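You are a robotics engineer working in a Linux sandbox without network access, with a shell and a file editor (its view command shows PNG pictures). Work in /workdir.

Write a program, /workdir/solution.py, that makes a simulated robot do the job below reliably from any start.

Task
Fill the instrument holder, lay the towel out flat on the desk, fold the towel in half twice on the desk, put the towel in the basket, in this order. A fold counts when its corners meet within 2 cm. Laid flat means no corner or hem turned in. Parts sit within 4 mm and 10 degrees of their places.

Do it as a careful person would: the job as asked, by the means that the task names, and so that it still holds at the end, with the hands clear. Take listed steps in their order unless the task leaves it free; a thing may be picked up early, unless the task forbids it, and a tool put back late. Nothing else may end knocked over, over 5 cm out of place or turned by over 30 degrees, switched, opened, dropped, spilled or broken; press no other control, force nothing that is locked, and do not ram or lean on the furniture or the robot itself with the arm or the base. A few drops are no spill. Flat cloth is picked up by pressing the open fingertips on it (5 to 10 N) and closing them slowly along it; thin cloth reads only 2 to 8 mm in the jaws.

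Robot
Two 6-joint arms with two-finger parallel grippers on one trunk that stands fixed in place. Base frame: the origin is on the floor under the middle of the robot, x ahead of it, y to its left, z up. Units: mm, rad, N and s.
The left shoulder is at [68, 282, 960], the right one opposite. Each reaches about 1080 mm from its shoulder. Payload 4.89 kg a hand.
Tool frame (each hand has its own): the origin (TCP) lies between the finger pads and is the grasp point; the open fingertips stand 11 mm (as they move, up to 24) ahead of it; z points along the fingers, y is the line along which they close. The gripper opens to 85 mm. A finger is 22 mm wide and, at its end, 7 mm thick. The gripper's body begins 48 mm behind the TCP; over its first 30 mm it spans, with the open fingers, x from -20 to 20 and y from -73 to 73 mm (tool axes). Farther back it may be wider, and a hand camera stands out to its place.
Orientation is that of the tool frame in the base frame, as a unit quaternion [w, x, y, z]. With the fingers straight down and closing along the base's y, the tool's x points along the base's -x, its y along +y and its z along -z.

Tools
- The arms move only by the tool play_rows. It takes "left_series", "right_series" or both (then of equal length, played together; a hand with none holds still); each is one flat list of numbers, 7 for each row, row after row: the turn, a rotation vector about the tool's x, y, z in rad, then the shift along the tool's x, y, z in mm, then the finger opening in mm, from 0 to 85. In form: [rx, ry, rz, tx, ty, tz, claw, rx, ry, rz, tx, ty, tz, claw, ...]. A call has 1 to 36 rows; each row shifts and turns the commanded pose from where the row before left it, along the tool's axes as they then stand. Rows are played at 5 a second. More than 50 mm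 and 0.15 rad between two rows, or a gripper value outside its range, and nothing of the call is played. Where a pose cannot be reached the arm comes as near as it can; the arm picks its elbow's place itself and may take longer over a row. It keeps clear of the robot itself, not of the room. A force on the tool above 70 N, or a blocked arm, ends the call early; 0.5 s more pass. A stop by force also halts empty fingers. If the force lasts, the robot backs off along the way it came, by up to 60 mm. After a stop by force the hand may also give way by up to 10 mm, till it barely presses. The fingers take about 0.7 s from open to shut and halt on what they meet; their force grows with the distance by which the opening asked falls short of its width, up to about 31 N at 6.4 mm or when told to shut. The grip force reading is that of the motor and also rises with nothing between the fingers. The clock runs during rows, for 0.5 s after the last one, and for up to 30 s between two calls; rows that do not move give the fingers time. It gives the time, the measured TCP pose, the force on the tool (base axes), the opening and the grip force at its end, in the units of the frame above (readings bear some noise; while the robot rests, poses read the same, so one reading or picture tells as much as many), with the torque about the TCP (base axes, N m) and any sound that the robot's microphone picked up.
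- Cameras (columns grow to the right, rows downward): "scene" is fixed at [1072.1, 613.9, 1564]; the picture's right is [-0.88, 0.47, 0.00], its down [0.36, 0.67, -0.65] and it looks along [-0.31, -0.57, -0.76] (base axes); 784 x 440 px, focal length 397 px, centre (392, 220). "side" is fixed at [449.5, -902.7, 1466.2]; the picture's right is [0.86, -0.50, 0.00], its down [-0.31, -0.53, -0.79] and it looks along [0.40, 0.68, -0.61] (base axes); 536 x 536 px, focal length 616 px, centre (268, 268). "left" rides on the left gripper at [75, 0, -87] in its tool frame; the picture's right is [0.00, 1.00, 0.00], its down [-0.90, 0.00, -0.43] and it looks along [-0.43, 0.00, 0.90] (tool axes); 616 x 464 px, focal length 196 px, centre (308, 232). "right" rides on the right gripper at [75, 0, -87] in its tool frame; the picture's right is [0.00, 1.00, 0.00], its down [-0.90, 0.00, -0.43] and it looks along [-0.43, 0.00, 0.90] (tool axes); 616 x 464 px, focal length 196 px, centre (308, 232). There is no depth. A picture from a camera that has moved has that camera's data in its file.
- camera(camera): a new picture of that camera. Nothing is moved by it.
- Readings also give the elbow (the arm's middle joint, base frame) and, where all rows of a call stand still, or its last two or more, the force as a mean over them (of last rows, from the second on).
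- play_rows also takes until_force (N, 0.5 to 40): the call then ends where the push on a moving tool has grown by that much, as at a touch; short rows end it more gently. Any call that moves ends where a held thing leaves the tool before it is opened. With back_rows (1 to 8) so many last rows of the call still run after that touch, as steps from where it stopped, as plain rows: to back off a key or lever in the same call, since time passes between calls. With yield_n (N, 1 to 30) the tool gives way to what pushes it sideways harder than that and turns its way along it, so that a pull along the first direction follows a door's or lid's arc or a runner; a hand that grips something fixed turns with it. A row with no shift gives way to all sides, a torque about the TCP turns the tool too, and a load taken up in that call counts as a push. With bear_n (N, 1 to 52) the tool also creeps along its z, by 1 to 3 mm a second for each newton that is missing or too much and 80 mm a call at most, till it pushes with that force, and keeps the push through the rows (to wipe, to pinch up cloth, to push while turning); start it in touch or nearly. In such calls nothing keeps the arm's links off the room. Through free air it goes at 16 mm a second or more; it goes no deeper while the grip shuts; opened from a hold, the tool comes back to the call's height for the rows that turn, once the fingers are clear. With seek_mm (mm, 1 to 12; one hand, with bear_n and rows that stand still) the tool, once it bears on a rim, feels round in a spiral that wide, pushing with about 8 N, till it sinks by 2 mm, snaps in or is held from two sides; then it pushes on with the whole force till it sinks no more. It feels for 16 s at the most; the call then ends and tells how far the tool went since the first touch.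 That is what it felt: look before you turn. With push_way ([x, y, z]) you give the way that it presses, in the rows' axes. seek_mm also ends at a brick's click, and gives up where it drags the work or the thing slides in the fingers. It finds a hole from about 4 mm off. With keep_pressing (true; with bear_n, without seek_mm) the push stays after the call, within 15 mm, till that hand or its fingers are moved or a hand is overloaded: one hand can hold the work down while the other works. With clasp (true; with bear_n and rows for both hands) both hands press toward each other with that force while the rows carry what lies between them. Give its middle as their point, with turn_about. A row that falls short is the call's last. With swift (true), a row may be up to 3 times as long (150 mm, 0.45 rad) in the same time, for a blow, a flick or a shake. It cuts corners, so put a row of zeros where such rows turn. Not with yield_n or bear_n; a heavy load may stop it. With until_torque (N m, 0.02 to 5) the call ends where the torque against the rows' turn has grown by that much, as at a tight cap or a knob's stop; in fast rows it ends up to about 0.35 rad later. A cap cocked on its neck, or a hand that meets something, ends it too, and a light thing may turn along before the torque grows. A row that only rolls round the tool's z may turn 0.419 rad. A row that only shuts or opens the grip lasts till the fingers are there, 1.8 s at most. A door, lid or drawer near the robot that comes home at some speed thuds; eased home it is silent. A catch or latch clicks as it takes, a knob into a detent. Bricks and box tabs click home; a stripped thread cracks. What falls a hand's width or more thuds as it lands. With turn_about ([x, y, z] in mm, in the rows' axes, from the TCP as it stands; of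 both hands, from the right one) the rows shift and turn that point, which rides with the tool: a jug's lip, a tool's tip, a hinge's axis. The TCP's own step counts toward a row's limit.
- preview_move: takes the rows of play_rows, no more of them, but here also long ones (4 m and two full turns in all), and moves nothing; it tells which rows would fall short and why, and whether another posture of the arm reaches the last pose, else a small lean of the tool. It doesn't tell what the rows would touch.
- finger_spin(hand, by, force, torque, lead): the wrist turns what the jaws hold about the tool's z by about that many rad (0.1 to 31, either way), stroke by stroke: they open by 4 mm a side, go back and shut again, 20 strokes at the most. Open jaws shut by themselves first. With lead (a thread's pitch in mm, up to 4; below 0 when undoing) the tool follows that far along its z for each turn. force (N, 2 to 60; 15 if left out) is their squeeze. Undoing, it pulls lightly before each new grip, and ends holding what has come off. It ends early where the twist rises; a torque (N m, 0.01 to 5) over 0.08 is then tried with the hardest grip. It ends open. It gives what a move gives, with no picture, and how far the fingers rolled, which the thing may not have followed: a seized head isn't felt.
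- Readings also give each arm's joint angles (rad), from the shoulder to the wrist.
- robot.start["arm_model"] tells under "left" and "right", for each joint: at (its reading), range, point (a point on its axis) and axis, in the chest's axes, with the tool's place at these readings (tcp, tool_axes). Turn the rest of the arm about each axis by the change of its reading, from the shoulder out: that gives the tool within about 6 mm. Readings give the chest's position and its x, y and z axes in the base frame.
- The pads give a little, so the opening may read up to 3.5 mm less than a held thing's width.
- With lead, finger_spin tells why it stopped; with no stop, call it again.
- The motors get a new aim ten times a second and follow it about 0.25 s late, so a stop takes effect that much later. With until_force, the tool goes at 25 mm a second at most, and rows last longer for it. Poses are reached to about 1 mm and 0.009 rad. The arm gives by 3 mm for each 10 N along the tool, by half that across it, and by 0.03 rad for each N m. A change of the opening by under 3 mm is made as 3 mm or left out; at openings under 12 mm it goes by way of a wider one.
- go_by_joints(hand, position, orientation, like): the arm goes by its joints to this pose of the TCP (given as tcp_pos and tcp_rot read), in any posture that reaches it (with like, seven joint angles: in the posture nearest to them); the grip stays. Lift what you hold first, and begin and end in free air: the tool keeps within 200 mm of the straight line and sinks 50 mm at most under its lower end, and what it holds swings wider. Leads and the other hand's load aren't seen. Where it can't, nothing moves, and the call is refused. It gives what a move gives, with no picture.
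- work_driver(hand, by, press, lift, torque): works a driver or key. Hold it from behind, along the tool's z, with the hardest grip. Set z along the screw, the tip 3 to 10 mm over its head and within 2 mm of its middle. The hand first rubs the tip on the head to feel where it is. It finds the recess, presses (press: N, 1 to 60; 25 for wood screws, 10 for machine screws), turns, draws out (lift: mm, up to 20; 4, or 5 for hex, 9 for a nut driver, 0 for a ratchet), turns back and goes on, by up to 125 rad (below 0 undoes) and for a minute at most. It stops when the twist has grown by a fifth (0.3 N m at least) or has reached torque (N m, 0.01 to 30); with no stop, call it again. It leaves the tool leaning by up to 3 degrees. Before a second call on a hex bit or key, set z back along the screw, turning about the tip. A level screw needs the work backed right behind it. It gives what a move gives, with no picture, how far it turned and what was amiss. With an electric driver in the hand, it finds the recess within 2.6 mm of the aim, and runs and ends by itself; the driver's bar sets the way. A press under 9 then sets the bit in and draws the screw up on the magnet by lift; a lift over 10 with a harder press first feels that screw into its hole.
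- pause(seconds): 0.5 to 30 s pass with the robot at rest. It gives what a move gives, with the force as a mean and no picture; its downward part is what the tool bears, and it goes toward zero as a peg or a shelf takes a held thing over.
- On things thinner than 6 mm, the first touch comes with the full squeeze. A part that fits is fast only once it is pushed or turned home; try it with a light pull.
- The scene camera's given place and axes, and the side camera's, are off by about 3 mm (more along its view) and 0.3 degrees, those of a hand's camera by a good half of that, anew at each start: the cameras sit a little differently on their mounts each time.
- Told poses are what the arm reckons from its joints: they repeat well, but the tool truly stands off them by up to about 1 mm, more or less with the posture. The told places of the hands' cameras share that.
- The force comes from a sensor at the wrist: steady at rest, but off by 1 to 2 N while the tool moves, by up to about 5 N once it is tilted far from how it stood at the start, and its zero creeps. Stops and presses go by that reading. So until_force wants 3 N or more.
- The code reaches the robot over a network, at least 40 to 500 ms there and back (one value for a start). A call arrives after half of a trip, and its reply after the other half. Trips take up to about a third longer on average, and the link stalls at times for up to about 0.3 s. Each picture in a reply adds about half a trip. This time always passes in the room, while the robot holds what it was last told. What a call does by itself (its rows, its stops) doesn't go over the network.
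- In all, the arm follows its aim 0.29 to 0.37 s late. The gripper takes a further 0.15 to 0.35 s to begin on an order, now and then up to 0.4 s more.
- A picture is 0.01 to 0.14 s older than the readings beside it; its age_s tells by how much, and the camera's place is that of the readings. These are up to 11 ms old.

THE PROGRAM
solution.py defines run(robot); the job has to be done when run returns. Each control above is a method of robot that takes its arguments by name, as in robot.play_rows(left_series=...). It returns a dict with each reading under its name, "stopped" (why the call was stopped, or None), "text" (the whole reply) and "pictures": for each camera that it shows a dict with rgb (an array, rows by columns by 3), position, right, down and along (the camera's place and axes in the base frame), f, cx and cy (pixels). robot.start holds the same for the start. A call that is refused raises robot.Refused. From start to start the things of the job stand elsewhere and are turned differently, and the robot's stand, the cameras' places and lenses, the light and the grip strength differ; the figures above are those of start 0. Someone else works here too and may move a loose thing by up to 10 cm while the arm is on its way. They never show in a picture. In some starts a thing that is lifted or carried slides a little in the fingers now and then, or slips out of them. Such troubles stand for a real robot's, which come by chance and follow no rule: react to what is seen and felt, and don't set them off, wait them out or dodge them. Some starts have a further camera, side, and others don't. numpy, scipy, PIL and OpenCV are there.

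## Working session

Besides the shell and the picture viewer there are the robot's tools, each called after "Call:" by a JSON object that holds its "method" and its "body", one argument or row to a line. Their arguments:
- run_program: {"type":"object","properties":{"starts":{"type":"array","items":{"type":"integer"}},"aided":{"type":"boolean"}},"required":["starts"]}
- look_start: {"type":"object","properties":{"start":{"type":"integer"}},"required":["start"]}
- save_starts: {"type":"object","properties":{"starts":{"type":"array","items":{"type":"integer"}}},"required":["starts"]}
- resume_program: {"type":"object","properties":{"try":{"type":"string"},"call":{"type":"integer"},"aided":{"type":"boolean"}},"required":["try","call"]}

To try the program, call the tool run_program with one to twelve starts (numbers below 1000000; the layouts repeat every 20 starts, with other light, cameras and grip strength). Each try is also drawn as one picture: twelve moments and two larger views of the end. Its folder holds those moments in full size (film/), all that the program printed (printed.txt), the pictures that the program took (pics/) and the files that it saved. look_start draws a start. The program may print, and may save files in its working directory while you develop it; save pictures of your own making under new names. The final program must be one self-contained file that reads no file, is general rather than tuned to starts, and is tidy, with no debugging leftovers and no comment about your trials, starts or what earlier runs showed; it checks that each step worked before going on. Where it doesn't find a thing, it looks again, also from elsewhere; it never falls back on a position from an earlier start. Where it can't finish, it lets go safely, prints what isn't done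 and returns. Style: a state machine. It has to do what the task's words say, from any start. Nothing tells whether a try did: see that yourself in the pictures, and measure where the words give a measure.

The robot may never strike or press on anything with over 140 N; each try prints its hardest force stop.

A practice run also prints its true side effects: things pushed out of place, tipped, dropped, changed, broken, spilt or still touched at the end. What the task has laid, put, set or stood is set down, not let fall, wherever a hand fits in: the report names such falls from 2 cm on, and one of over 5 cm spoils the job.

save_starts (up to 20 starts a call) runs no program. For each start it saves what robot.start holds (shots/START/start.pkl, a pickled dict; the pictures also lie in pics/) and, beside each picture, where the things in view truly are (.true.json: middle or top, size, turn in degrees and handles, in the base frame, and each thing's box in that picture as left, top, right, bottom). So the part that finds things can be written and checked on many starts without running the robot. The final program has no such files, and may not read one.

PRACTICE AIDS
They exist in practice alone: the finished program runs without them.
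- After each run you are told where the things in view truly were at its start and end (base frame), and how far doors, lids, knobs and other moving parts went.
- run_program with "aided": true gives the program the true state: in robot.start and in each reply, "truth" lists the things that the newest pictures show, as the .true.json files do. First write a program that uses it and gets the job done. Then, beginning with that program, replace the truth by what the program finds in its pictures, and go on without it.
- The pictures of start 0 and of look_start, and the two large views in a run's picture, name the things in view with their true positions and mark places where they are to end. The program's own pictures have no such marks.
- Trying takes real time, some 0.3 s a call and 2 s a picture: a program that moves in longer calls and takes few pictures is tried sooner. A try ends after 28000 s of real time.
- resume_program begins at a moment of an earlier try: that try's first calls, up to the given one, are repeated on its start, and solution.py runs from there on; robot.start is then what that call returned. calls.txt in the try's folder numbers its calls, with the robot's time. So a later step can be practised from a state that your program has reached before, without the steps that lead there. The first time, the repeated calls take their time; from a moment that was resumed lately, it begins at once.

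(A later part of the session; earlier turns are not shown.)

```bash
cd /workdir; ls; wc -l src/* dev/src/* 2>/dev/null; ls dev; ls runs 2>/dev/null | tail
```

```text
dev
pics
runs
shots
solution.py
src
start0
v
   22 src/00_head.py
  208 src/10_geometry.py
  148 src/20_view.py
  345 src/30_rigid.py
  106 src/35_cloth.py
  106 src/40_robot.py
  112 src/45_desk.py
  235 src/50_holder.py
  171 src/60_towel.py
  244 src/65_towel_states.py
   62 src/90_main.py
 1759 total
base0.py
build.py
cal.pkl
common.py
e1.py
e2.py
e3.py
e4.py
e5.py
e6.py
ed.py
fo.py
geo.py
hook.py
lib.py
mont.py
pics.py
pics2.py
raw.py
sq.py
src_018
src_020
st.sh
sub.py
t.py
t1.py
t_aim.py
t_blk.py
t_cal.py
t_carry.py
t_cloth.py
t_col.py
t_dim.py
t_inhand2.py
t_lay.py
t_mock.py
t_parts.py
t_plan.py
t_reach.py
021_start48
021_start49
021_start51
021_start52
021_start53
021_start54
021_start56
021_start58
021_start65
021_start67
```

```bash
cd /workdir; cat src/00_head.py src/10_geometry.py src/20_view.py
```

```text
"""Fill the instrument holder, spread the towel, fold it twice and put it in the basket.

The job is a state machine (class Job, at the end).  Every state looks first, acts, and
checks the outcome by camera, jaw width or force before it names the next state.
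Units are mm, rad and N; a pose is a 4 x 4 matrix in the base frame.
"""
import itertools

import cv2
import numpy as np
from scipy import ndimage
from scipy.spatial import ConvexHull
from scipy.spatial.transform import Rotation

SIDE = {"left": 1, "right": -1}
OTHER = {"left": "right", "right": "left"}
UP = np.array([0.0, 0.0, 1.0])
OPEN = 85.0


class Setback(Exception):
    """A step did not work; the state machine lets go, looks again and retries."""
# ---------------------------------------------------------------------------- geometry

def unit(v):
    v = np.asarray(v, float)
    return v / np.maximum(np.linalg.norm(v, axis=-1, keepdims=True), 1e-9)


def dist(a, b):
    """Distance seen from above."""
    return np.linalg.norm(np.asarray(a)[..., :2] - np.asarray(b)[..., :2], axis=-1)


def wrap(angle):
    return (angle + np.pi) % (2 * np.pi) - np.pi


def heading(v):
    return np.arctan2(v[1], v[0])


def towards(angle):
    return np.array([np.cos(angle), np.sin(angle)])


def across(v):
    """The vector(s) turned by a quarter turn to the left."""
    v = np.asarray(v)
    return np.stack([-v[..., 1], v[..., 0]], -1)


def at(xy, z):
    """The point(s) xy at height z."""
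    xy = np.asarray(xy, float)[..., :2]
    return np.concatenate([xy, np.broadcast_to(z, xy.shape[:-1])[..., None]], -1)


def turn(rotvec):
    return Rotation.from_rotvec(rotvec).as_matrix()


def rotvec(matrix):
    return Rotation.from_matrix(matrix[:3, :3]).as_rotvec()


def pose(position=(0, 0, 0), rotation=np.eye(3)):
    matrix = np.eye(4)
    matrix[:3, :3], matrix[:3, 3] = rotation[:3, :3], position
    return matrix


def upright(xy, z, yaw):
    return pose(at(xy, z), turn(UP * yaw))


def nudge(six):
    """The pose of a small shift (first three numbers) and turn (last three)."""
    return pose(six[:3], turn(six[3:]))


def shifted(matrix, by):
    return pose(matrix[:3, 3] + by, matrix)


def at_height(matrix, z):
    return pose(at(matrix[:3, 3], z), matrix)


def inverse(matrix):
    return pose(-matrix[:3, :3].T @ matrix[:3, 3], matrix[:3, :3].T)


def apply(matrix, points):
    return np.asarray(points, float) @ matrix[:3, :3].T + matrix[:3, 3]


def blend(a, b, share):
    """The pose that lies this share of the way from a to b."""
    return pose(a[:3, 3] + share * (b[:3, 3] - a[:3, 3]),
                a[:3, :3] @ turn(share * rotvec(inverse(a) @ b)))


def pointing(yaw, lean=0.0, lean_to=None):
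    """Fingers down, the camera looking along yaw, the fingertips swung out towards lean_to."""
    way = towards(yaw if lean_to is None else lean_to)
    return turn(-lean * at(across(way), 0.0)) @ turn(UP * yaw) @ np.diag([-1.0, 1.0, -1.0])


def box_outline(length, width):
    return np.array([[1, 1], [-1, 1], [-1, -1], [1, -1]]) * [length / 2, width / 2]


def circle(radius, count=40):
    return radius * towards(np.linspace(0, 2 * np.pi, count, endpoint=False)).T


def footprint(place, outline):
    return apply(place, at(outline, 0.0))[:, :2]


def hull_of(points):
    """The anticlockwise convex outline of the points, seen from above."""
    points = np.asarray(points)[:, :2]
    return points[ConvexHull(points).vertices]


def outside(points, polygon):
    """How far each point lies outside a convex anticlockwise polygon (negative: inside)."""
    normals = -across(unit(np.roll(polygon, -1, 0) - polygon))
    return (np.asarray(points)[..., :2] @ normals.T - (polygon * normals).sum(1)).max(-1)


class Space:
    """The room between things that stand on the desk, each given by its corner points."""

    def __init__(self, things):
        self.things = [(hull_of(thing), thing[:, 2].max()) for thing in things]

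    def near(self, points, within):
        """For each thing, how far beside it and above it the points lie that may be that near."""
        for hull, top in self.things:
            low = points[((points[:, :2] > hull.min(0) - within).all(1)
                          & (points < at(hull.max(0), top) + within).all(1))]
            if len(low):
                yield outside(low, hull), low[:, 2] - top

    def room(self, points, most=25.0):
        """The least distance of the points from any thing."""
        return min([most] + [np.maximum(beside, above).min() for beside, above in self.near(points, most)])

    def lift(self, points, margin, clearance):
        """How far the points have to rise to clear all things that come within the margin."""
        return max([0.0] + [clearance - above[beside < margin].min(initial=clearance)
                            for beside, above in self.near(points, clearance)])


# ------------------------------------------------------------------ the robot's own shape

def fingertip(opening):
    """How far the fingertips stand ahead of the TCP: they swing forward as they shut."""
    return 11 + 0.546 * (np.sqrt(57.15 ** 2 - (min(opening, OPEN) / 2 + 4) ** 2) - 33.2)


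def gripper_pieces(opening):
    """Convex pieces of fingers and palm, as corner points in the tool frame."""
    tip, half = fingertip(opening), opening / 2
    links = [(11, [(half, tip), (half + 8, tip), (half, tip - 38), (half + 10, tip - 38)]),
             (14, [(half + 4, tip - 22), (half + 15, tip - 22), (half, tip - 48),
                   (half + 31, tip - 48), (half + 31, tip - 60)]),
             (20, [(half - 2, tip - 46), (half + 29, tip - 52), (73, -80), (5, -80)])]
    pieces = [[(x, side * y, z) for x in (-depth, depth) for y, z in section]
              for side in (1, -1) for depth, section in links]
    pieces.append([(x, y, z) for y in (-30, 30)
                   for x, z in ((-20, -52), (20, -52), (38, -70), (38, -86), (-30, -86))])
    return [np.array(piece, float) for piece in pieces]


def hand_points(opening):
    """Points all over the hand, camera and wrist included, in the tool frame."""
    cube = np.array(list(itertools.product((-1, 1), repeat=3)), float)
    pieces = gripper_pieces(opening) + [cube * 23 + (84, 0, -104), cube * 26 + (-52, 0, -125),
                                        cube * (38, 38, 60) + (0, 0, -150)]
    return np.vstack(pieces + [(piece[:, None] * 2 + piece).reshape(-1, 3) / 3 for piece in pieces])


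class Arm:
    """What one arm can reach, from the link lengths that the robot reports."""

    def __init__(self, start, hand):
        model = start["arm_model"][hand]
        point, axis = np.array(model["point"]), np.array(model["axis"])
        self.base = point[0] + start["chest position"]
        self.offset = (point[5] - point[0]) @ axis[1]
        self.wrist = abs((point[6] - point[5]) @ axis[5])
        self.tool = abs((model["tcp"] - point[5]) @ axis[6])
        self.length = sum(np.linalg.norm(np.cross(point[b] - point[a], axis[1]))
                          for a, b in ((1, 3), (3, 4)))

    def posture(self, goal):
        """Reach to spare, roll of the last joint, and height of the wrist's lowest joint."""
        z = goal[:3, 2]
        centre = goal[:3, 3] - self.tool * z - self.base
        pan = heading(centre) - np.arcsin(np.clip(self.offset / np.hypot(*centre[:2]), -1, 1))
        link = unit(np.cross(z, at(across(towards(pan)), 0.0)))
        forearm_end = centre - self.wrist * link
        spare = self.length - np.hypot(forearm_end[:2] @ towards(pan), forearm_end[2])
        roll = np.arctan2(np.cross(link, goal[:3, 0]) @ z, -link @ goal[:3, 0])
        return spare, roll, min(centre[2], forearm_end[2]) + self.base[2]

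    def reaches(self, goal, spare=10.0):
        left, roll, _ = self.posture(goal)
        return left > spare and abs(roll) < 2.9

    def outward(self, position):
        return heading(np.asarray(position)[:2] - self.base[:2])

    def leaned(self, goal, spare=14.0, pivot=None, most=1.4):
        """The pose swung outward about the pivot (or its TCP) just enough to come within reach."""
        pivot = goal[:3, 3] if pivot is None else pivot
        axis = -at(across(towards(self.outward(pivot))), 0.0)
        best = (-np.inf, goal)
        for lean in np.arange(0, most + 0.01, 0.02):
            option = pose(pivot, turn(axis * lean)) @ shifted(goal, -pivot) if lean else goal
            left = self.posture(option)[0]
            if left > spare:
                return option
            if left > best[0]:
                best = (left, option)
        return best[1]
# ---------------------------------------------------------------------------- pictures

def ramp(value, none, full):
    """A soft threshold: 0 at 'none', 1 at 'full'."""
    return np.clip((value - none) / (full - none), 0, 1)


def sample(image, pixels):
    """The image's values at these (column, row) places; 0 outside it."""
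    grid = np.asarray(pixels, np.float32)
    flat = np.clip(grid.reshape(len(grid), -1, 2), -1e4, 1e4)
    values = cv2.remap(image, flat[..., 0], flat[..., 1], cv2.INTER_LINEAR)
    return values.reshape(grid.shape[:-1] + image.shape[2:])


def line_ways(image, faint, clear):
    """The direction of the image's edges as two images, the cosine and sine of twice its angle."""
    slope = np.atleast_3d(cv2.Sobel(image, -1, 1, 0) + 1j * cv2.Sobel(image, -1, 0, 1)) / 8
    square = (slope ** 2).mean(-1)
    square *= ramp(np.sqrt(abs(square)), faint, clear) / (abs(square) + 1e-9)
    return np.float32([square.real, square.imag])


class View:
    """One picture with its camera.  'free' marks the pixels that the own hand does not hide."""

    def __init__(self, picture, mount=np.eye(4), tool=None, opening=OPEN):
        axes = np.array([picture[name] for name in ("right", "down", "along")], float).T
        self.told = pose(picture["position"], turn(rotvec(axes)))
        self.camera = self.told @ mount
        self.tool, self.colours = tool, {}
        self.focal = picture["f"]
        self.centre = np.array([picture["cx"], picture["cy"]]) - 0.5
        self.rgb = cv2.GaussianBlur(np.asarray(picture["rgb"], np.float32), (0, 0), 0.8)
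        self.free = np.ones(self.rgb.shape[:2], np.float32)
        if tool is not None:
            for piece in gripper_pieces(opening):
                self.free *= 1 - self.shadow(apply(tool, piece), grow=5)
        red, green, blue = np.moveaxis(np.log(self.rgb + 8), -1, 0)
        tones = np.dstack([green, red - green, blue - green])
        wood = (self.free > 0) & (abs(tones[..., 1] - 0.3) < 0.22) & (tones[..., 2] < -0.2)
        desk = np.median(tones[wood], 0) if wood.sum() > 2000 else (4.7, 0.26, -0.45)
        # Brightness, redness and blueness against the desk's wood, which cancels colour casts.
        self.light, self.red, self.blue = np.moveaxis(tones - np.float32(desk), -1, 0).copy()

    @property
    def position(self):
        return self.camera[:3, 3]

    def pixels(self, seen):
        """Pixels of points given in the camera's frame."""
        return self.centre + self.focal * seen[..., :2] / np.maximum(seen[..., 2:], 1.0)

    def project(self, points):
        return self.pixels(apply(inverse(self.camera), points))

    def rays(self, pixels):
        return unit(at((np.asarray(pixels) - self.centre) / self.focal, 1.0)) @ self.camera[:3, :3].T

    def on_plane(self, pixels, z):
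        rays = self.rays(pixels)
        return self.position + rays * (z - self.position[2]) / np.minimum(rays[..., 2:], -1e-3)

    def shadow(self, points, grow=0):
        """Mask of the pixels that a convex thing with these corners covers."""
        mask = np.zeros(self.rgb.shape[:2], np.float32)
        hull = cv2.convexHull(np.clip(self.project(points), -3e3, 3e3).round().astype(np.int32))
        cv2.fillConvexPoly(mask, hull, 1.0)
        if grow:
            cv2.polylines(mask, [hull], True, 1.0, 2 * grow)
        return mask

    def colour(self, name):
        """How well each pixel agrees with a material, from 0 to 1."""
        if name not in self.colours:
            self.colours[name] = np.float32(self.match(name))
        return self.colours[name]

    def match(self, name):
        light, red, blue = self.light, self.red, self.blue
        if name == "red":
            return ramp(red, 0.05, 0.25) * ramp(blue, 0.15, 0.32)
        if name == "towel":  # red with a pale sheen; 0.5 lies midway on a blurred border
            tint = (red + 0.6 * blue) * ramp(blue, 0.0, 0.15)
            border = np.maximum(0.42 * cv2.dilate(tint, np.ones((7, 7))), 0.17)
            return np.maximum(ramp(tint, 0, 2 * border), cv2.erode(tint, np.ones((5, 5))) > 0.17)
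        if name == "green":
            return ramp(red, -0.38, -0.55)
        if name == "brass":
            return ramp(blue, -0.3, -0.6) * ramp(red, -0.3, -0.15)
        if name == "wood":
            return ramp(blue, 0.25, 0.13) * ramp(red, -0.35, -0.22)
        if name == "pale wood":
            return ramp(light, 0.08, 0.28) * self.colour("wood")
        if name == "desk":
            return ramp(abs(red), 0.24, 0.14) * ramp(abs(blue), 0.3, 0.2)
        grey = ramp(abs(red + 0.28), 0.2, 0.1) * ramp(blue, 0.14, 0.27)
        if name == "dark":
            return grey * ramp(light, 0.15, -0.25)
        if name == "white":
            return grey * ramp(light, -0.25, 0.1)
        return grey


class Grid:
    """A map of the desk seen from above; rows run along x and columns along y."""

    def __init__(self, low, high, step):
        self.low, self.step = np.array(low[:2], float), step
        axes = [np.arange(a, b, step) for a, b in zip(low[:2], high[:2])]
        self.xy = np.stack(np.meshgrid(*axes, indexing="ij"), -1)

    @classmethod
    def around(cls, centre, radius, step):
        return cls(np.asarray(centre)[:2] - radius, np.asarray(centre)[:2] + radius, step)

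    def cells(self, xy):
        """(column, row) of places on the desk."""
        return ((np.asarray(xy)[..., :2] - self.low) / self.step)[..., ::-1]

    def places(self, cells):
        return np.asarray(cells, float)[..., ::-1] * self.step + self.low

    def merge(self, views, images, z):
        """The mean of the images laid on the level z, and how many views see each cell."""
        total = count = 0
        for view, image in zip(views, images):
            pixels = view.project(at(self.xy, z))
            free = sample(view.free, pixels)
            total, count = total + free * sample(np.float32(image), pixels), count + free
        return total / np.maximum(count, 0.5), count

    def colour(self, views, name, z):
        return self.merge(views, [view.colour(name) for view in views], z)[0]

    def lines(self, views, z):
        """The direction of the edges that the pictures agree on at the level z."""
        total = count = 0
        for view in views:
            pixels = view.project(at(self.xy, z))
            free = cv2.erode(sample(view.free, pixels), np.ones((3, 3)))
            total = total + free * line_ways(np.log(sample(view.rgb, pixels) + 20), 0.02, 0.07)
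            count = count + free
        return total / np.maximum(count, 0.5)


LEFT_HALF = Grid((560, -260), (1120, 640), 3)
RIGHT_HALF = Grid((520, -780), (1150, 0), 4)
```

```bash
cd /workdir; cat src/35_cloth.py src/40_robot.py src/45_desk.py src/90_main.py
```

```text
# ------------------------------------------------------------------ the towel in pictures

class Corner:
    """A tip of the towel's outline.  'merit' is high for a clean, square corner of one layer."""

    def __init__(self, place, edges, merit):
        self.place, self.edges, self.merit = place, edges, merit
        self.inward = unit(edges[0] + edges[1])


def fit_line(points):
    """A point of the best line through the points, and its direction from first to last."""
    middle = points.mean(0)
    way = np.linalg.svd(points - middle, full_matrices=False)[2][0]
    return middle, way if way @ (points[-1] - points[0]) > 0 else -way


def crossing(first, second):
    (a, u), (b, v) = first, second
    return a + u * ((b - a) @ across(v)) / (u @ across(v) or 1e-6)


class Cloth:
    """The towel's outline in one picture, laid on the level z."""
    length, width = 450.0, 298.0
    spacing = 2.0

    def __init__(self, view, z, hidden=()):
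        """hidden: corner points of things that may hide the towel, or be taken for it."""
        self.view, self.z = view, z
        self.free = view.free.copy()
        for thing in hidden:
            self.free *= 1 - view.shadow(thing, grow=2)
        red = view.colour("towel") * self.free
        _, labels, stats, _ = cv2.connectedComponentsWithStats(
            cv2.morphologyEx(np.uint8(red > 0.5), cv2.MORPH_OPEN, np.ones((3, 3))))
        if len(stats) < 2 or stats[1:, 4].max() < 500:
            raise Setback("the towel is not in view")
        near = ndimage.binary_dilation(labels == 1 + stats[1:, 4].argmax(), iterations=3)
        fine = cv2.resize(red * near, None, fx=3, fy=3, interpolation=cv2.INTER_LINEAR)
        contours = cv2.findContours(np.uint8(fine > 0.5), cv2.RETR_EXTERNAL, cv2.CHAIN_APPROX_NONE)[0]
        points = view.on_plane((max(contours, key=len)[:, 0] - 1) / 3, z)[:, :2].clip(-2500, 2500)
        points = ndimage.gaussian_filter1d(points, 1.5, axis=0, mode="wrap")
        self.area = (across(points) * np.roll(points, -1, 0)).sum() / 2
        if self.area < 0:
            self.area, points = -self.area, points[::-1]
        run = np.r_[0, np.cumsum(dist(points[1:], points[:-1]))]
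        marks = np.arange(0, run[-1], self.spacing)
        self.outline = np.stack([np.interp(marks, run, values) for values in points.T], 1)
        self.sure = sample(cv2.erode(self.free, np.ones((7, 7)), borderValue=0),
                           view.project(at(self.outline, z))) > 0.5
        moments = cv2.moments(np.float32(self.outline))
        self.middle = np.array([moments["m10"], moments["m01"]]) / moments["m00"]

    def stretch(self, index, first, last):
        """Indices of the outline from 'first' to 'last' mm after the given point."""
        return (index + np.linspace(first, last, 1 + int(abs(last - first) / self.spacing))
                / self.spacing).round().astype(int) % len(self.outline)

    def roughness(self, place, edges):
        """How much the shading varies just inside a corner: folds and other layers show."""
        steps = np.arange(7.0, 44.0, 3.0)
        inside = [place + a * edges[0] + b * edges[1] for a in steps for b in steps if a + b < 54]
        return np.std(sample(self.view.light, self.view.project(at(inside, self.z))))

    def corners(self):
        """The tips of the outline, the most corner-like first."""
        shift = int(22 / self.spacing)
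        before, after = (unit(np.roll(self.outline, way * shift, 0) - self.outline) for way in (1, -1))
        angle = np.arctan2((across(after) * before).sum(1), (after * before).sum(1)) % (2 * np.pi)
        sharpest = ndimage.minimum_filter1d(angle, 2 * shift + 1, mode="wrap")
        found = []
        for index in np.flatnonzero((angle == sharpest) & (angle < 2.45)):
            if not self.sure[self.stretch(index, -20, 20)].all():
                continue
            lines = [fit_line(self.outline[self.stretch(index, 6 * way, 30 * way)]) for way in (-1, 1)]
            place, edges = crossing(*lines), [way for _, way in lines]
            blunt = dist(self.outline, place).min()
            straight = []
            for way, (point, edge) in zip((-1, 1), lines):
                off = abs((self.outline[self.stretch(index, 0, 120 * way)] - point) @ across(edge))
                run = np.arange(len(off)) * self.spacing
                straight.append(run[(run > 8) & (off > 2.5 + 0.12 * run)].min(initial=120))
            merit = (ramp(abs(np.arccos(edges[0] @ edges[1]) - 1.53), 0.85, 0.15)
                     * ramp(blunt, 14, 4) * ramp(min(straight), 0, 60)
                     * (0.3 + 0.7 * ramp(self.roughness(place, edges), 0.22, 0.05)))
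            found.append(Corner(place if blunt < 5 else self.outline[index], edges, merit))
        return sorted(found, key=lambda corner: -corner.merit)

    def tip(self, outward):
        """The corner that lies farthest this way; blur rounds it off a little in the picture."""
        return self.outline[(self.outline @ outward - 1e4 * ~self.sure).argmax()] + 1.5 * unit(outward)

    def quad(self):
        """Four corners, anticlockwise from the near right one, and how far the outline strays.

        Returns the corners, how much of each is missing, and the largest bulge or dent of a side.
        """
        box = hull_of(cv2.boxPoints(cv2.minAreaRect(np.float32(self.outline))).astype(float))
        outward = unit(unit(box - np.roll(box, 1, 0)) + unit(box - np.roll(box, -1, 0)))
        outward = np.roll(outward, -outward.sum(1).argmin(), 0)
        corners = np.array([
            crossing(*(fit_line(self.outline[self.stretch(index, 16 * way, 90 * way)]) for way in (-1, 1)))
            for index in (self.outline @ outward.T).argmax(0)])
        missing = np.array([dist(self.outline, corner).min() for corner in corners])
        return corners, missing, abs(outside(self.outline, corners)).max()
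# ------------------------------------------------------------------------- the controls

class Rig:
    """The robot's controls, in terms of poses in the base frame."""

    def __init__(self, robot):
        self.robot, self.reading = robot, robot.start
        self.arms = {hand: Arm(robot.start, hand) for hand in SIDE}
        self.claw = {hand: OPEN for hand in SIDE}        # the opening that the next rows ask for
        self.mount = {hand: np.eye(4) for hand in SIDE}  # how each camera sits off its told pose
        self.eye = {}

    def tool(self, hand):
        w, x, y, z = self.reading[hand + "_tcp_rot"]
        return pose(self.reading[hand + "_tcp_pos"], Rotation.from_quat([x, y, z, w]).as_matrix())

    def where(self, hand):
        return self.tool(hand)[:3, 3]

    def width(self, hand):
        return self.reading[hand + "_grip_width"]

    def holds(self, hand):
        return self.claw[hand] == 0 and self.width(hand) > 1

    def force(self, hand):  #DBG
        return np.array(self.reading.get(hand + "_mean force", self.reading[hand + "_force"]))  #DBG

    def play(self, paths, **options):
        """Play equally long lists of (pose, opening); returns why they stopped early, if they did."""
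        for first in range(0, len(next(iter(paths.values()))), 36):
            series = {}
            for hand, path in paths.items():
                last, rows = self.tool(hand), []
                for goal, opening in path[first:first + 36]:
                    step = inverse(last) @ goal
                    rows += [*rotvec(step), *step[:3, 3], opening]
                    last, self.claw[hand] = goal, opening
                series[hand + "_series"] = [float(value) for value in rows]
            self.reading = self.robot.play_rows(**series, **options)
            if self.reading["stopped"]:
                return self.reading["stopped"]
        return None

    def leg(self, start, goal, step, swing):
        """Poses, row by row, on straight lines; where the reach runs out the fingers swing outward."""
        rows = 1
        for _ in range(8):
            paths = {hand: [self.arms[hand].leaned(blend(start[hand], goal[hand], (row + 1) / rows), 3)
                            for row in range(rows)] for hand in start}
            steps = [inverse(a) @ b for hand, path in paths.items() for a, b in zip([start[hand]] + path, path)]
            size = max(max(np.linalg.norm(one[:3, 3]) / step, np.linalg.norm(rotvec(one)) / swing)
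                       for one in steps)
            if size <= 1:
                return paths
            rows = int(rows * size) + 1
            if rows > 150:
                break
        raise Setback("a place is out of reach")

    def move(self, *stations, step=45.0, swing=0.14, still=0, **options):
        """Go through stations, each of which gives a pose for one or both hands."""
        last = {hand: self.tool(hand) for station in stations for hand in station}
        paths = {hand: [] for hand in last}
        for station in stations:
            for hand, poses in self.leg(last, {**last, **station}, step, swing).items():
                paths[hand] += [(goal, self.claw[hand]) for goal in poses]
                last[hand] = poses[-1]
        stopped = self.play({hand: path + path[-1:] * still for hand, path in paths.items()}, **options)
        if stopped and ("until_force" not in options or "left the tool" in stopped):
            raise Setback("a move ended early: " + stopped)
        return stopped

    def route(self, hand, goal, height):
        """Up, over and down to the goal; the wrist turns the way that stays within its range."""
        a, b = (at_height(end, max(height, end[2, 3])) for end in (self.tool(hand), goal))
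        middle = blend(a, b, 0.5)
        rolls = [self.arms[hand].posture(station)[1] for station in (a, middle, b)]
        if abs(wrap(rolls[1] - (rolls[0] + rolls[2]) / 2)) > np.pi / 2:
            middle = pose(middle[:3, 3], turn(UP * np.pi) @ middle[:3, :3])
        return [a, middle, b, goal]

    def travel(self, goals, height, still=1):
        routes = [self.route(hand, goal, height) for hand, goal in goals.items()]
        self.move(*(dict(zip(goals, poses)) for poses in zip(*routes)), still=still)

    def go(self, hand, *poses, **options):
        return self.move(*({hand: goal} for goal in poses), **options)

    def jaws(self, hands, opening, rows=1, still=0, **options):
        """Work the fingers of these hands, over so many rows, while the arms stand."""
        paths = {}
        for hand in hands:
            openings = np.r_[np.linspace(self.width(hand), opening, rows + 1)[1:], [opening] * still]
            paths[hand] = [(self.tool(hand), value) for value in openings.clip(0, OPEN)]
        return self.play(paths, **options)

    def rest(self, seconds=0.5):
        self.reading = self.robot.pause(seconds=seconds)

    def look(self, hand):
        """A picture from this hand's camera, placed by the tool's told pose."""
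        picture, tool = dict(self.robot.camera(camera=hand)["pictures"][hand]), self.tool(hand)
        eye = self.eye.setdefault(hand, apply(inverse(tool), picture["position"]))
        picture["position"] = apply(tool, eye)
        return View(picture, self.mount[hand], tool, self.width(hand))
# ------------------------------------------------------------ what is known of the desk

class Desk:
    """The desk and the places of the things on it, as last seen."""

    def __init__(self, rig):
        self.rig = rig
        self.z = 740.0  # any desk's usual height, until this one has been felt
        self.edge = self.holder = self.basket = None
        self.loose = []      # the parts outside their pockets
        self.heap = []       # the crumpled towel, as a thing
        self.filled = set()  # numbers of the pockets that hold their part

    def things(self, but=()):
        """Corner points of the convex pieces of all that stands on the desk."""
        placed = [(part.kind.shape, part.place) for part in self.loose]
        placed += [(Holder.kinds[number].shape, Holder.seat(self.holder, number)) for number in self.filled]
        placed += [(Holder.shape, self.holder), (Basket.shape, self.basket)]
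        return [apply(place, piece) for shape, place in placed
                if place is not None and all(place is not other for other in but) for piece in shape.pieces]

    def sweep(self, attempt=0):
        """Pictures from high above the left half of the desk; each attempt sees it from elsewhere."""
        x, z, yaw = ((800, 1000, 0.0), (780, 1060, -0.6), (820, 1030, 0.6))[attempt % 3]
        views = []
        for y in sorted((420, 200, -20), reverse=bool(self.rig.where("left")[1] > 200)):
            self.rig.claw["left"] = OPEN
            self.rig.travel({"left": pose((x, y, z), pointing(yaw))}, self.z + 180)
            views.append(self.rig.look("left"))
        return views

    def circle_holder(self, yaws):
        """Close pictures of the holder from these sides."""
        rig, views = self.rig, []
        rig.claw["left"] = OPEN
        for yaw in yaws:
            above = at(self.holder[:2, 3] + 35 * towards(yaw) - (35, 0), self.z + 160)
            rig.travel({"left": rig.arms["left"].leaned(pose(above, pointing(yaw)))}, self.z + 160)
            views.append(rig.look("left"))
        return views

    def find_holder(self, views, spread=(6, 6, 0, 0, 0, 0.1)):
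        """Update the holder's pose; search the whole desk if it is not where it was."""
        model = Holder(self.filled)
        agreement = 0
        if self.holder is not None:
            place, agreement = fit_pose(views, model, self.holder, spread)
        if agreement < 0.5:
            place, agreement = fit_pose(views, model, spot_holder(views, LEFT_HALF, self.z, self.filled), spread)
        LOG("holder", place[:3, 3], np.degrees(heading(place[:, 0])), agreement)  #DBG
        if agreement < 0.4:
            raise Setback("the holder is not in view")
        self.holder = place

    def find_basket(self, views):
        place, agreement = spot_basket(views, RIGHT_HALF, self.z)
        LOG("basket", place[:3, 3], np.degrees(heading(place[:, 0])), agreement)  #DBG
        if agreement < 0.4:
            raise Setback("the basket is not in view")
        self.basket = place

    def find_parts(self, views, strays=False):
        """Update the loose parts, and the bulk of the towel, which they are to be carried clear of."""
        self.loose = spot_parts(views, LEFT_HALF, self.holder, self.filled, strays)
        red = LEFT_HALF.colour(views, "towel", self.z + 20) > 0.8
        red &= outside(LEFT_HALF.xy, footprint(self.holder, box_outline(*Holder.size))) > 0
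        bulk = LEFT_HALF.xy[ndimage.binary_erosion(red, iterations=6)]
        self.heap = [at(bulk, self.z + 55)] if len(bulk) > 100 else []

    def feel_height(self, views):
        """Touch a bare spot of the desk with the shut fingers."""
        rig = self.rig
        bare = ndimage.binary_closing(LEFT_HALF.colour(views, "desk", self.z) > 0.8, iterations=1)
        for thing in self.things():
            bare &= outside(LEFT_HALF.xy, hull_of(thing)) > 10
        room = np.minimum(ndimage.distance_transform_edt(bare) * LEFT_HALF.step, 70)
        room[dist(LEFT_HALF.xy, rig.arms["left"].base) > 870] = 0
        spot = LEFT_HALF.xy.reshape(-1, 2)[(room - 0.02 * dist(LEFT_HALF.xy, self.holder[:3, 3])).argmax()]
        space, hand = Space(self.things()), hand_points(0)
        goal = max((pose(at(spot, self.z + fingertip(0)), pointing(yaw)) for yaw in (0, 0.8, -0.8, 1.6, -1.6)),
                   key=lambda option: space.room(apply(option, hand)))
        rig.claw["left"] = 0.0
        rig.travel({"left": shifted(goal, 30 * UP)}, self.z + 180)
        if not rig.go("left", shifted(goal, -20 * UP), step=3, until_force=4):
            raise Setback("the desk was not felt")
        rig.rest()
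        z = rig.where("left")[2] - fingertip(0)
        LOG("touch", spot, "seen z", self.z, "felt", z, rig.force("left"))  #DBG
        rig.go("left", at_height(goal, self.z + 160))
        if abs(z - self.z) > 15:
            raise Setback("something other than the desk was felt")
        self.z, self.holder = z, at_height(self.holder, z)

    def survey(self, attempt):
        """State: find the holder and the desk's height, and how the left camera sits on its mount."""
        rig = self.rig
        views = self.sweep(attempt)
        self.find_holder(views, (6, 6, 10, 0, 0, 0.1))
        self.z = self.holder[2, 3]
        self.find_parts(views)
        self.feel_height(views)
        mount, holder, agreement = calibrate(views[1:2] + self.circle_holder((1.5, 0, -1.5, -2.6)), self.holder)
        LOG("calibrated", mount[:3, 3], holder[:3, 3], agreement)  #DBG
        if agreement < 0.7:
            raise Setback("the pictures of the holder do not agree")
        rig.mount["left"], self.holder = mount, holder
        for view in views:
            view.camera = view.told @ mount
        self.edge = spot_edge(views, self.z)
        self.find_parts(views)
        LOG("edge", self.edge)  #DBG
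        return "pick part"
# -------------------------------------------------------------------- the state machine

class Job:
    """Runs the states in turn; a setback leads to a state that frees the hands and looks again."""

    def __init__(self, robot):
        rig = Rig(robot)
        robot.rig = self.rig = rig  #DBG
        self.troubles = (Setback, robot.Refused)
        self.desk = desk = Desk(rig)
        self.holder = holder = HolderWork(rig, desk)
        self.towel = towel = TowelWork(rig, desk)
        # name: (action, state after a setback, visits allowed)
        self.states = {
            "survey": (desk.survey, "survey", 4),
            "pick part": (holder.pick, "set part down", 24),
            "place part": (holder.place, "set part down", 16),
            "set part down": (holder.let_go, "set part down", 16),
            "check holder": (holder.check, "check holder", 12),
            "find basket": (towel.find_basket, "find basket", 12),
            "take corner": (towel.take_corner, "recover towel", 10),
            "take tail": (towel.take_tail, "recover towel", 20),
            "lay diagonal": (towel.lay_diagonal, "recover towel", 20),
            "take neighbour": (towel.take_neighbour, "recover towel", 16),
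            "lay flat": (towel.lay_flat, "recover towel", 10),
            "turn over": (towel.turn_over, "recover towel", 10),
            "check flat": (towel.check_flat, "recover towel", 20),
            "fold": (towel.fold, "recover towel", 12),
            "check fold": (towel.check_fold, "recover towel", 12),
            "put in basket": (towel.put_in_basket, "recover towel", 4),
            "check basket": (towel.check_basket, "recover towel", 4),
            "recover towel": (towel.recover, "recover towel", 24),
        }

    def run(self, state="survey"):
        visits = dict.fromkeys(self.states, 0)
        while state != "done":
            action, retreat, allowed = self.states[state]
            if self.rig.reading['clock'] > LIMIT: return  #DBG
            if visits[state] == allowed:
                return self.give_up(state)
            LOG("STATE", state, visits[state], self.rig.reading["clock"])  #DBG
            visits[state] += 1
            try:
                state = action(visits[state] - 1)
            except self.troubles as trouble:
                print("%s: %s" % (state, trouble))
                state = retreat
        print("Done: the holder is filled and the folded towel lies in the basket.")

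    def give_up(self, state):
        steps = ["fill the holder", "lay the towel flat and fold it twice", "put the towel in the basket"]
        done = 0 if len(self.desk.filled) < len(Holder.kinds) else 1 + (self.towel.layers == 4)
        try:
            (self.holder if self.towel.lane is None else self.towel).let_go(0)
        except self.troubles as trouble:
            print("letting go: %s" % trouble)
        print("Gave up at '%s'. Not done: %s." % (state, "; ".join(steps[done:])))


def run(robot):
    Job(robot).run()
```

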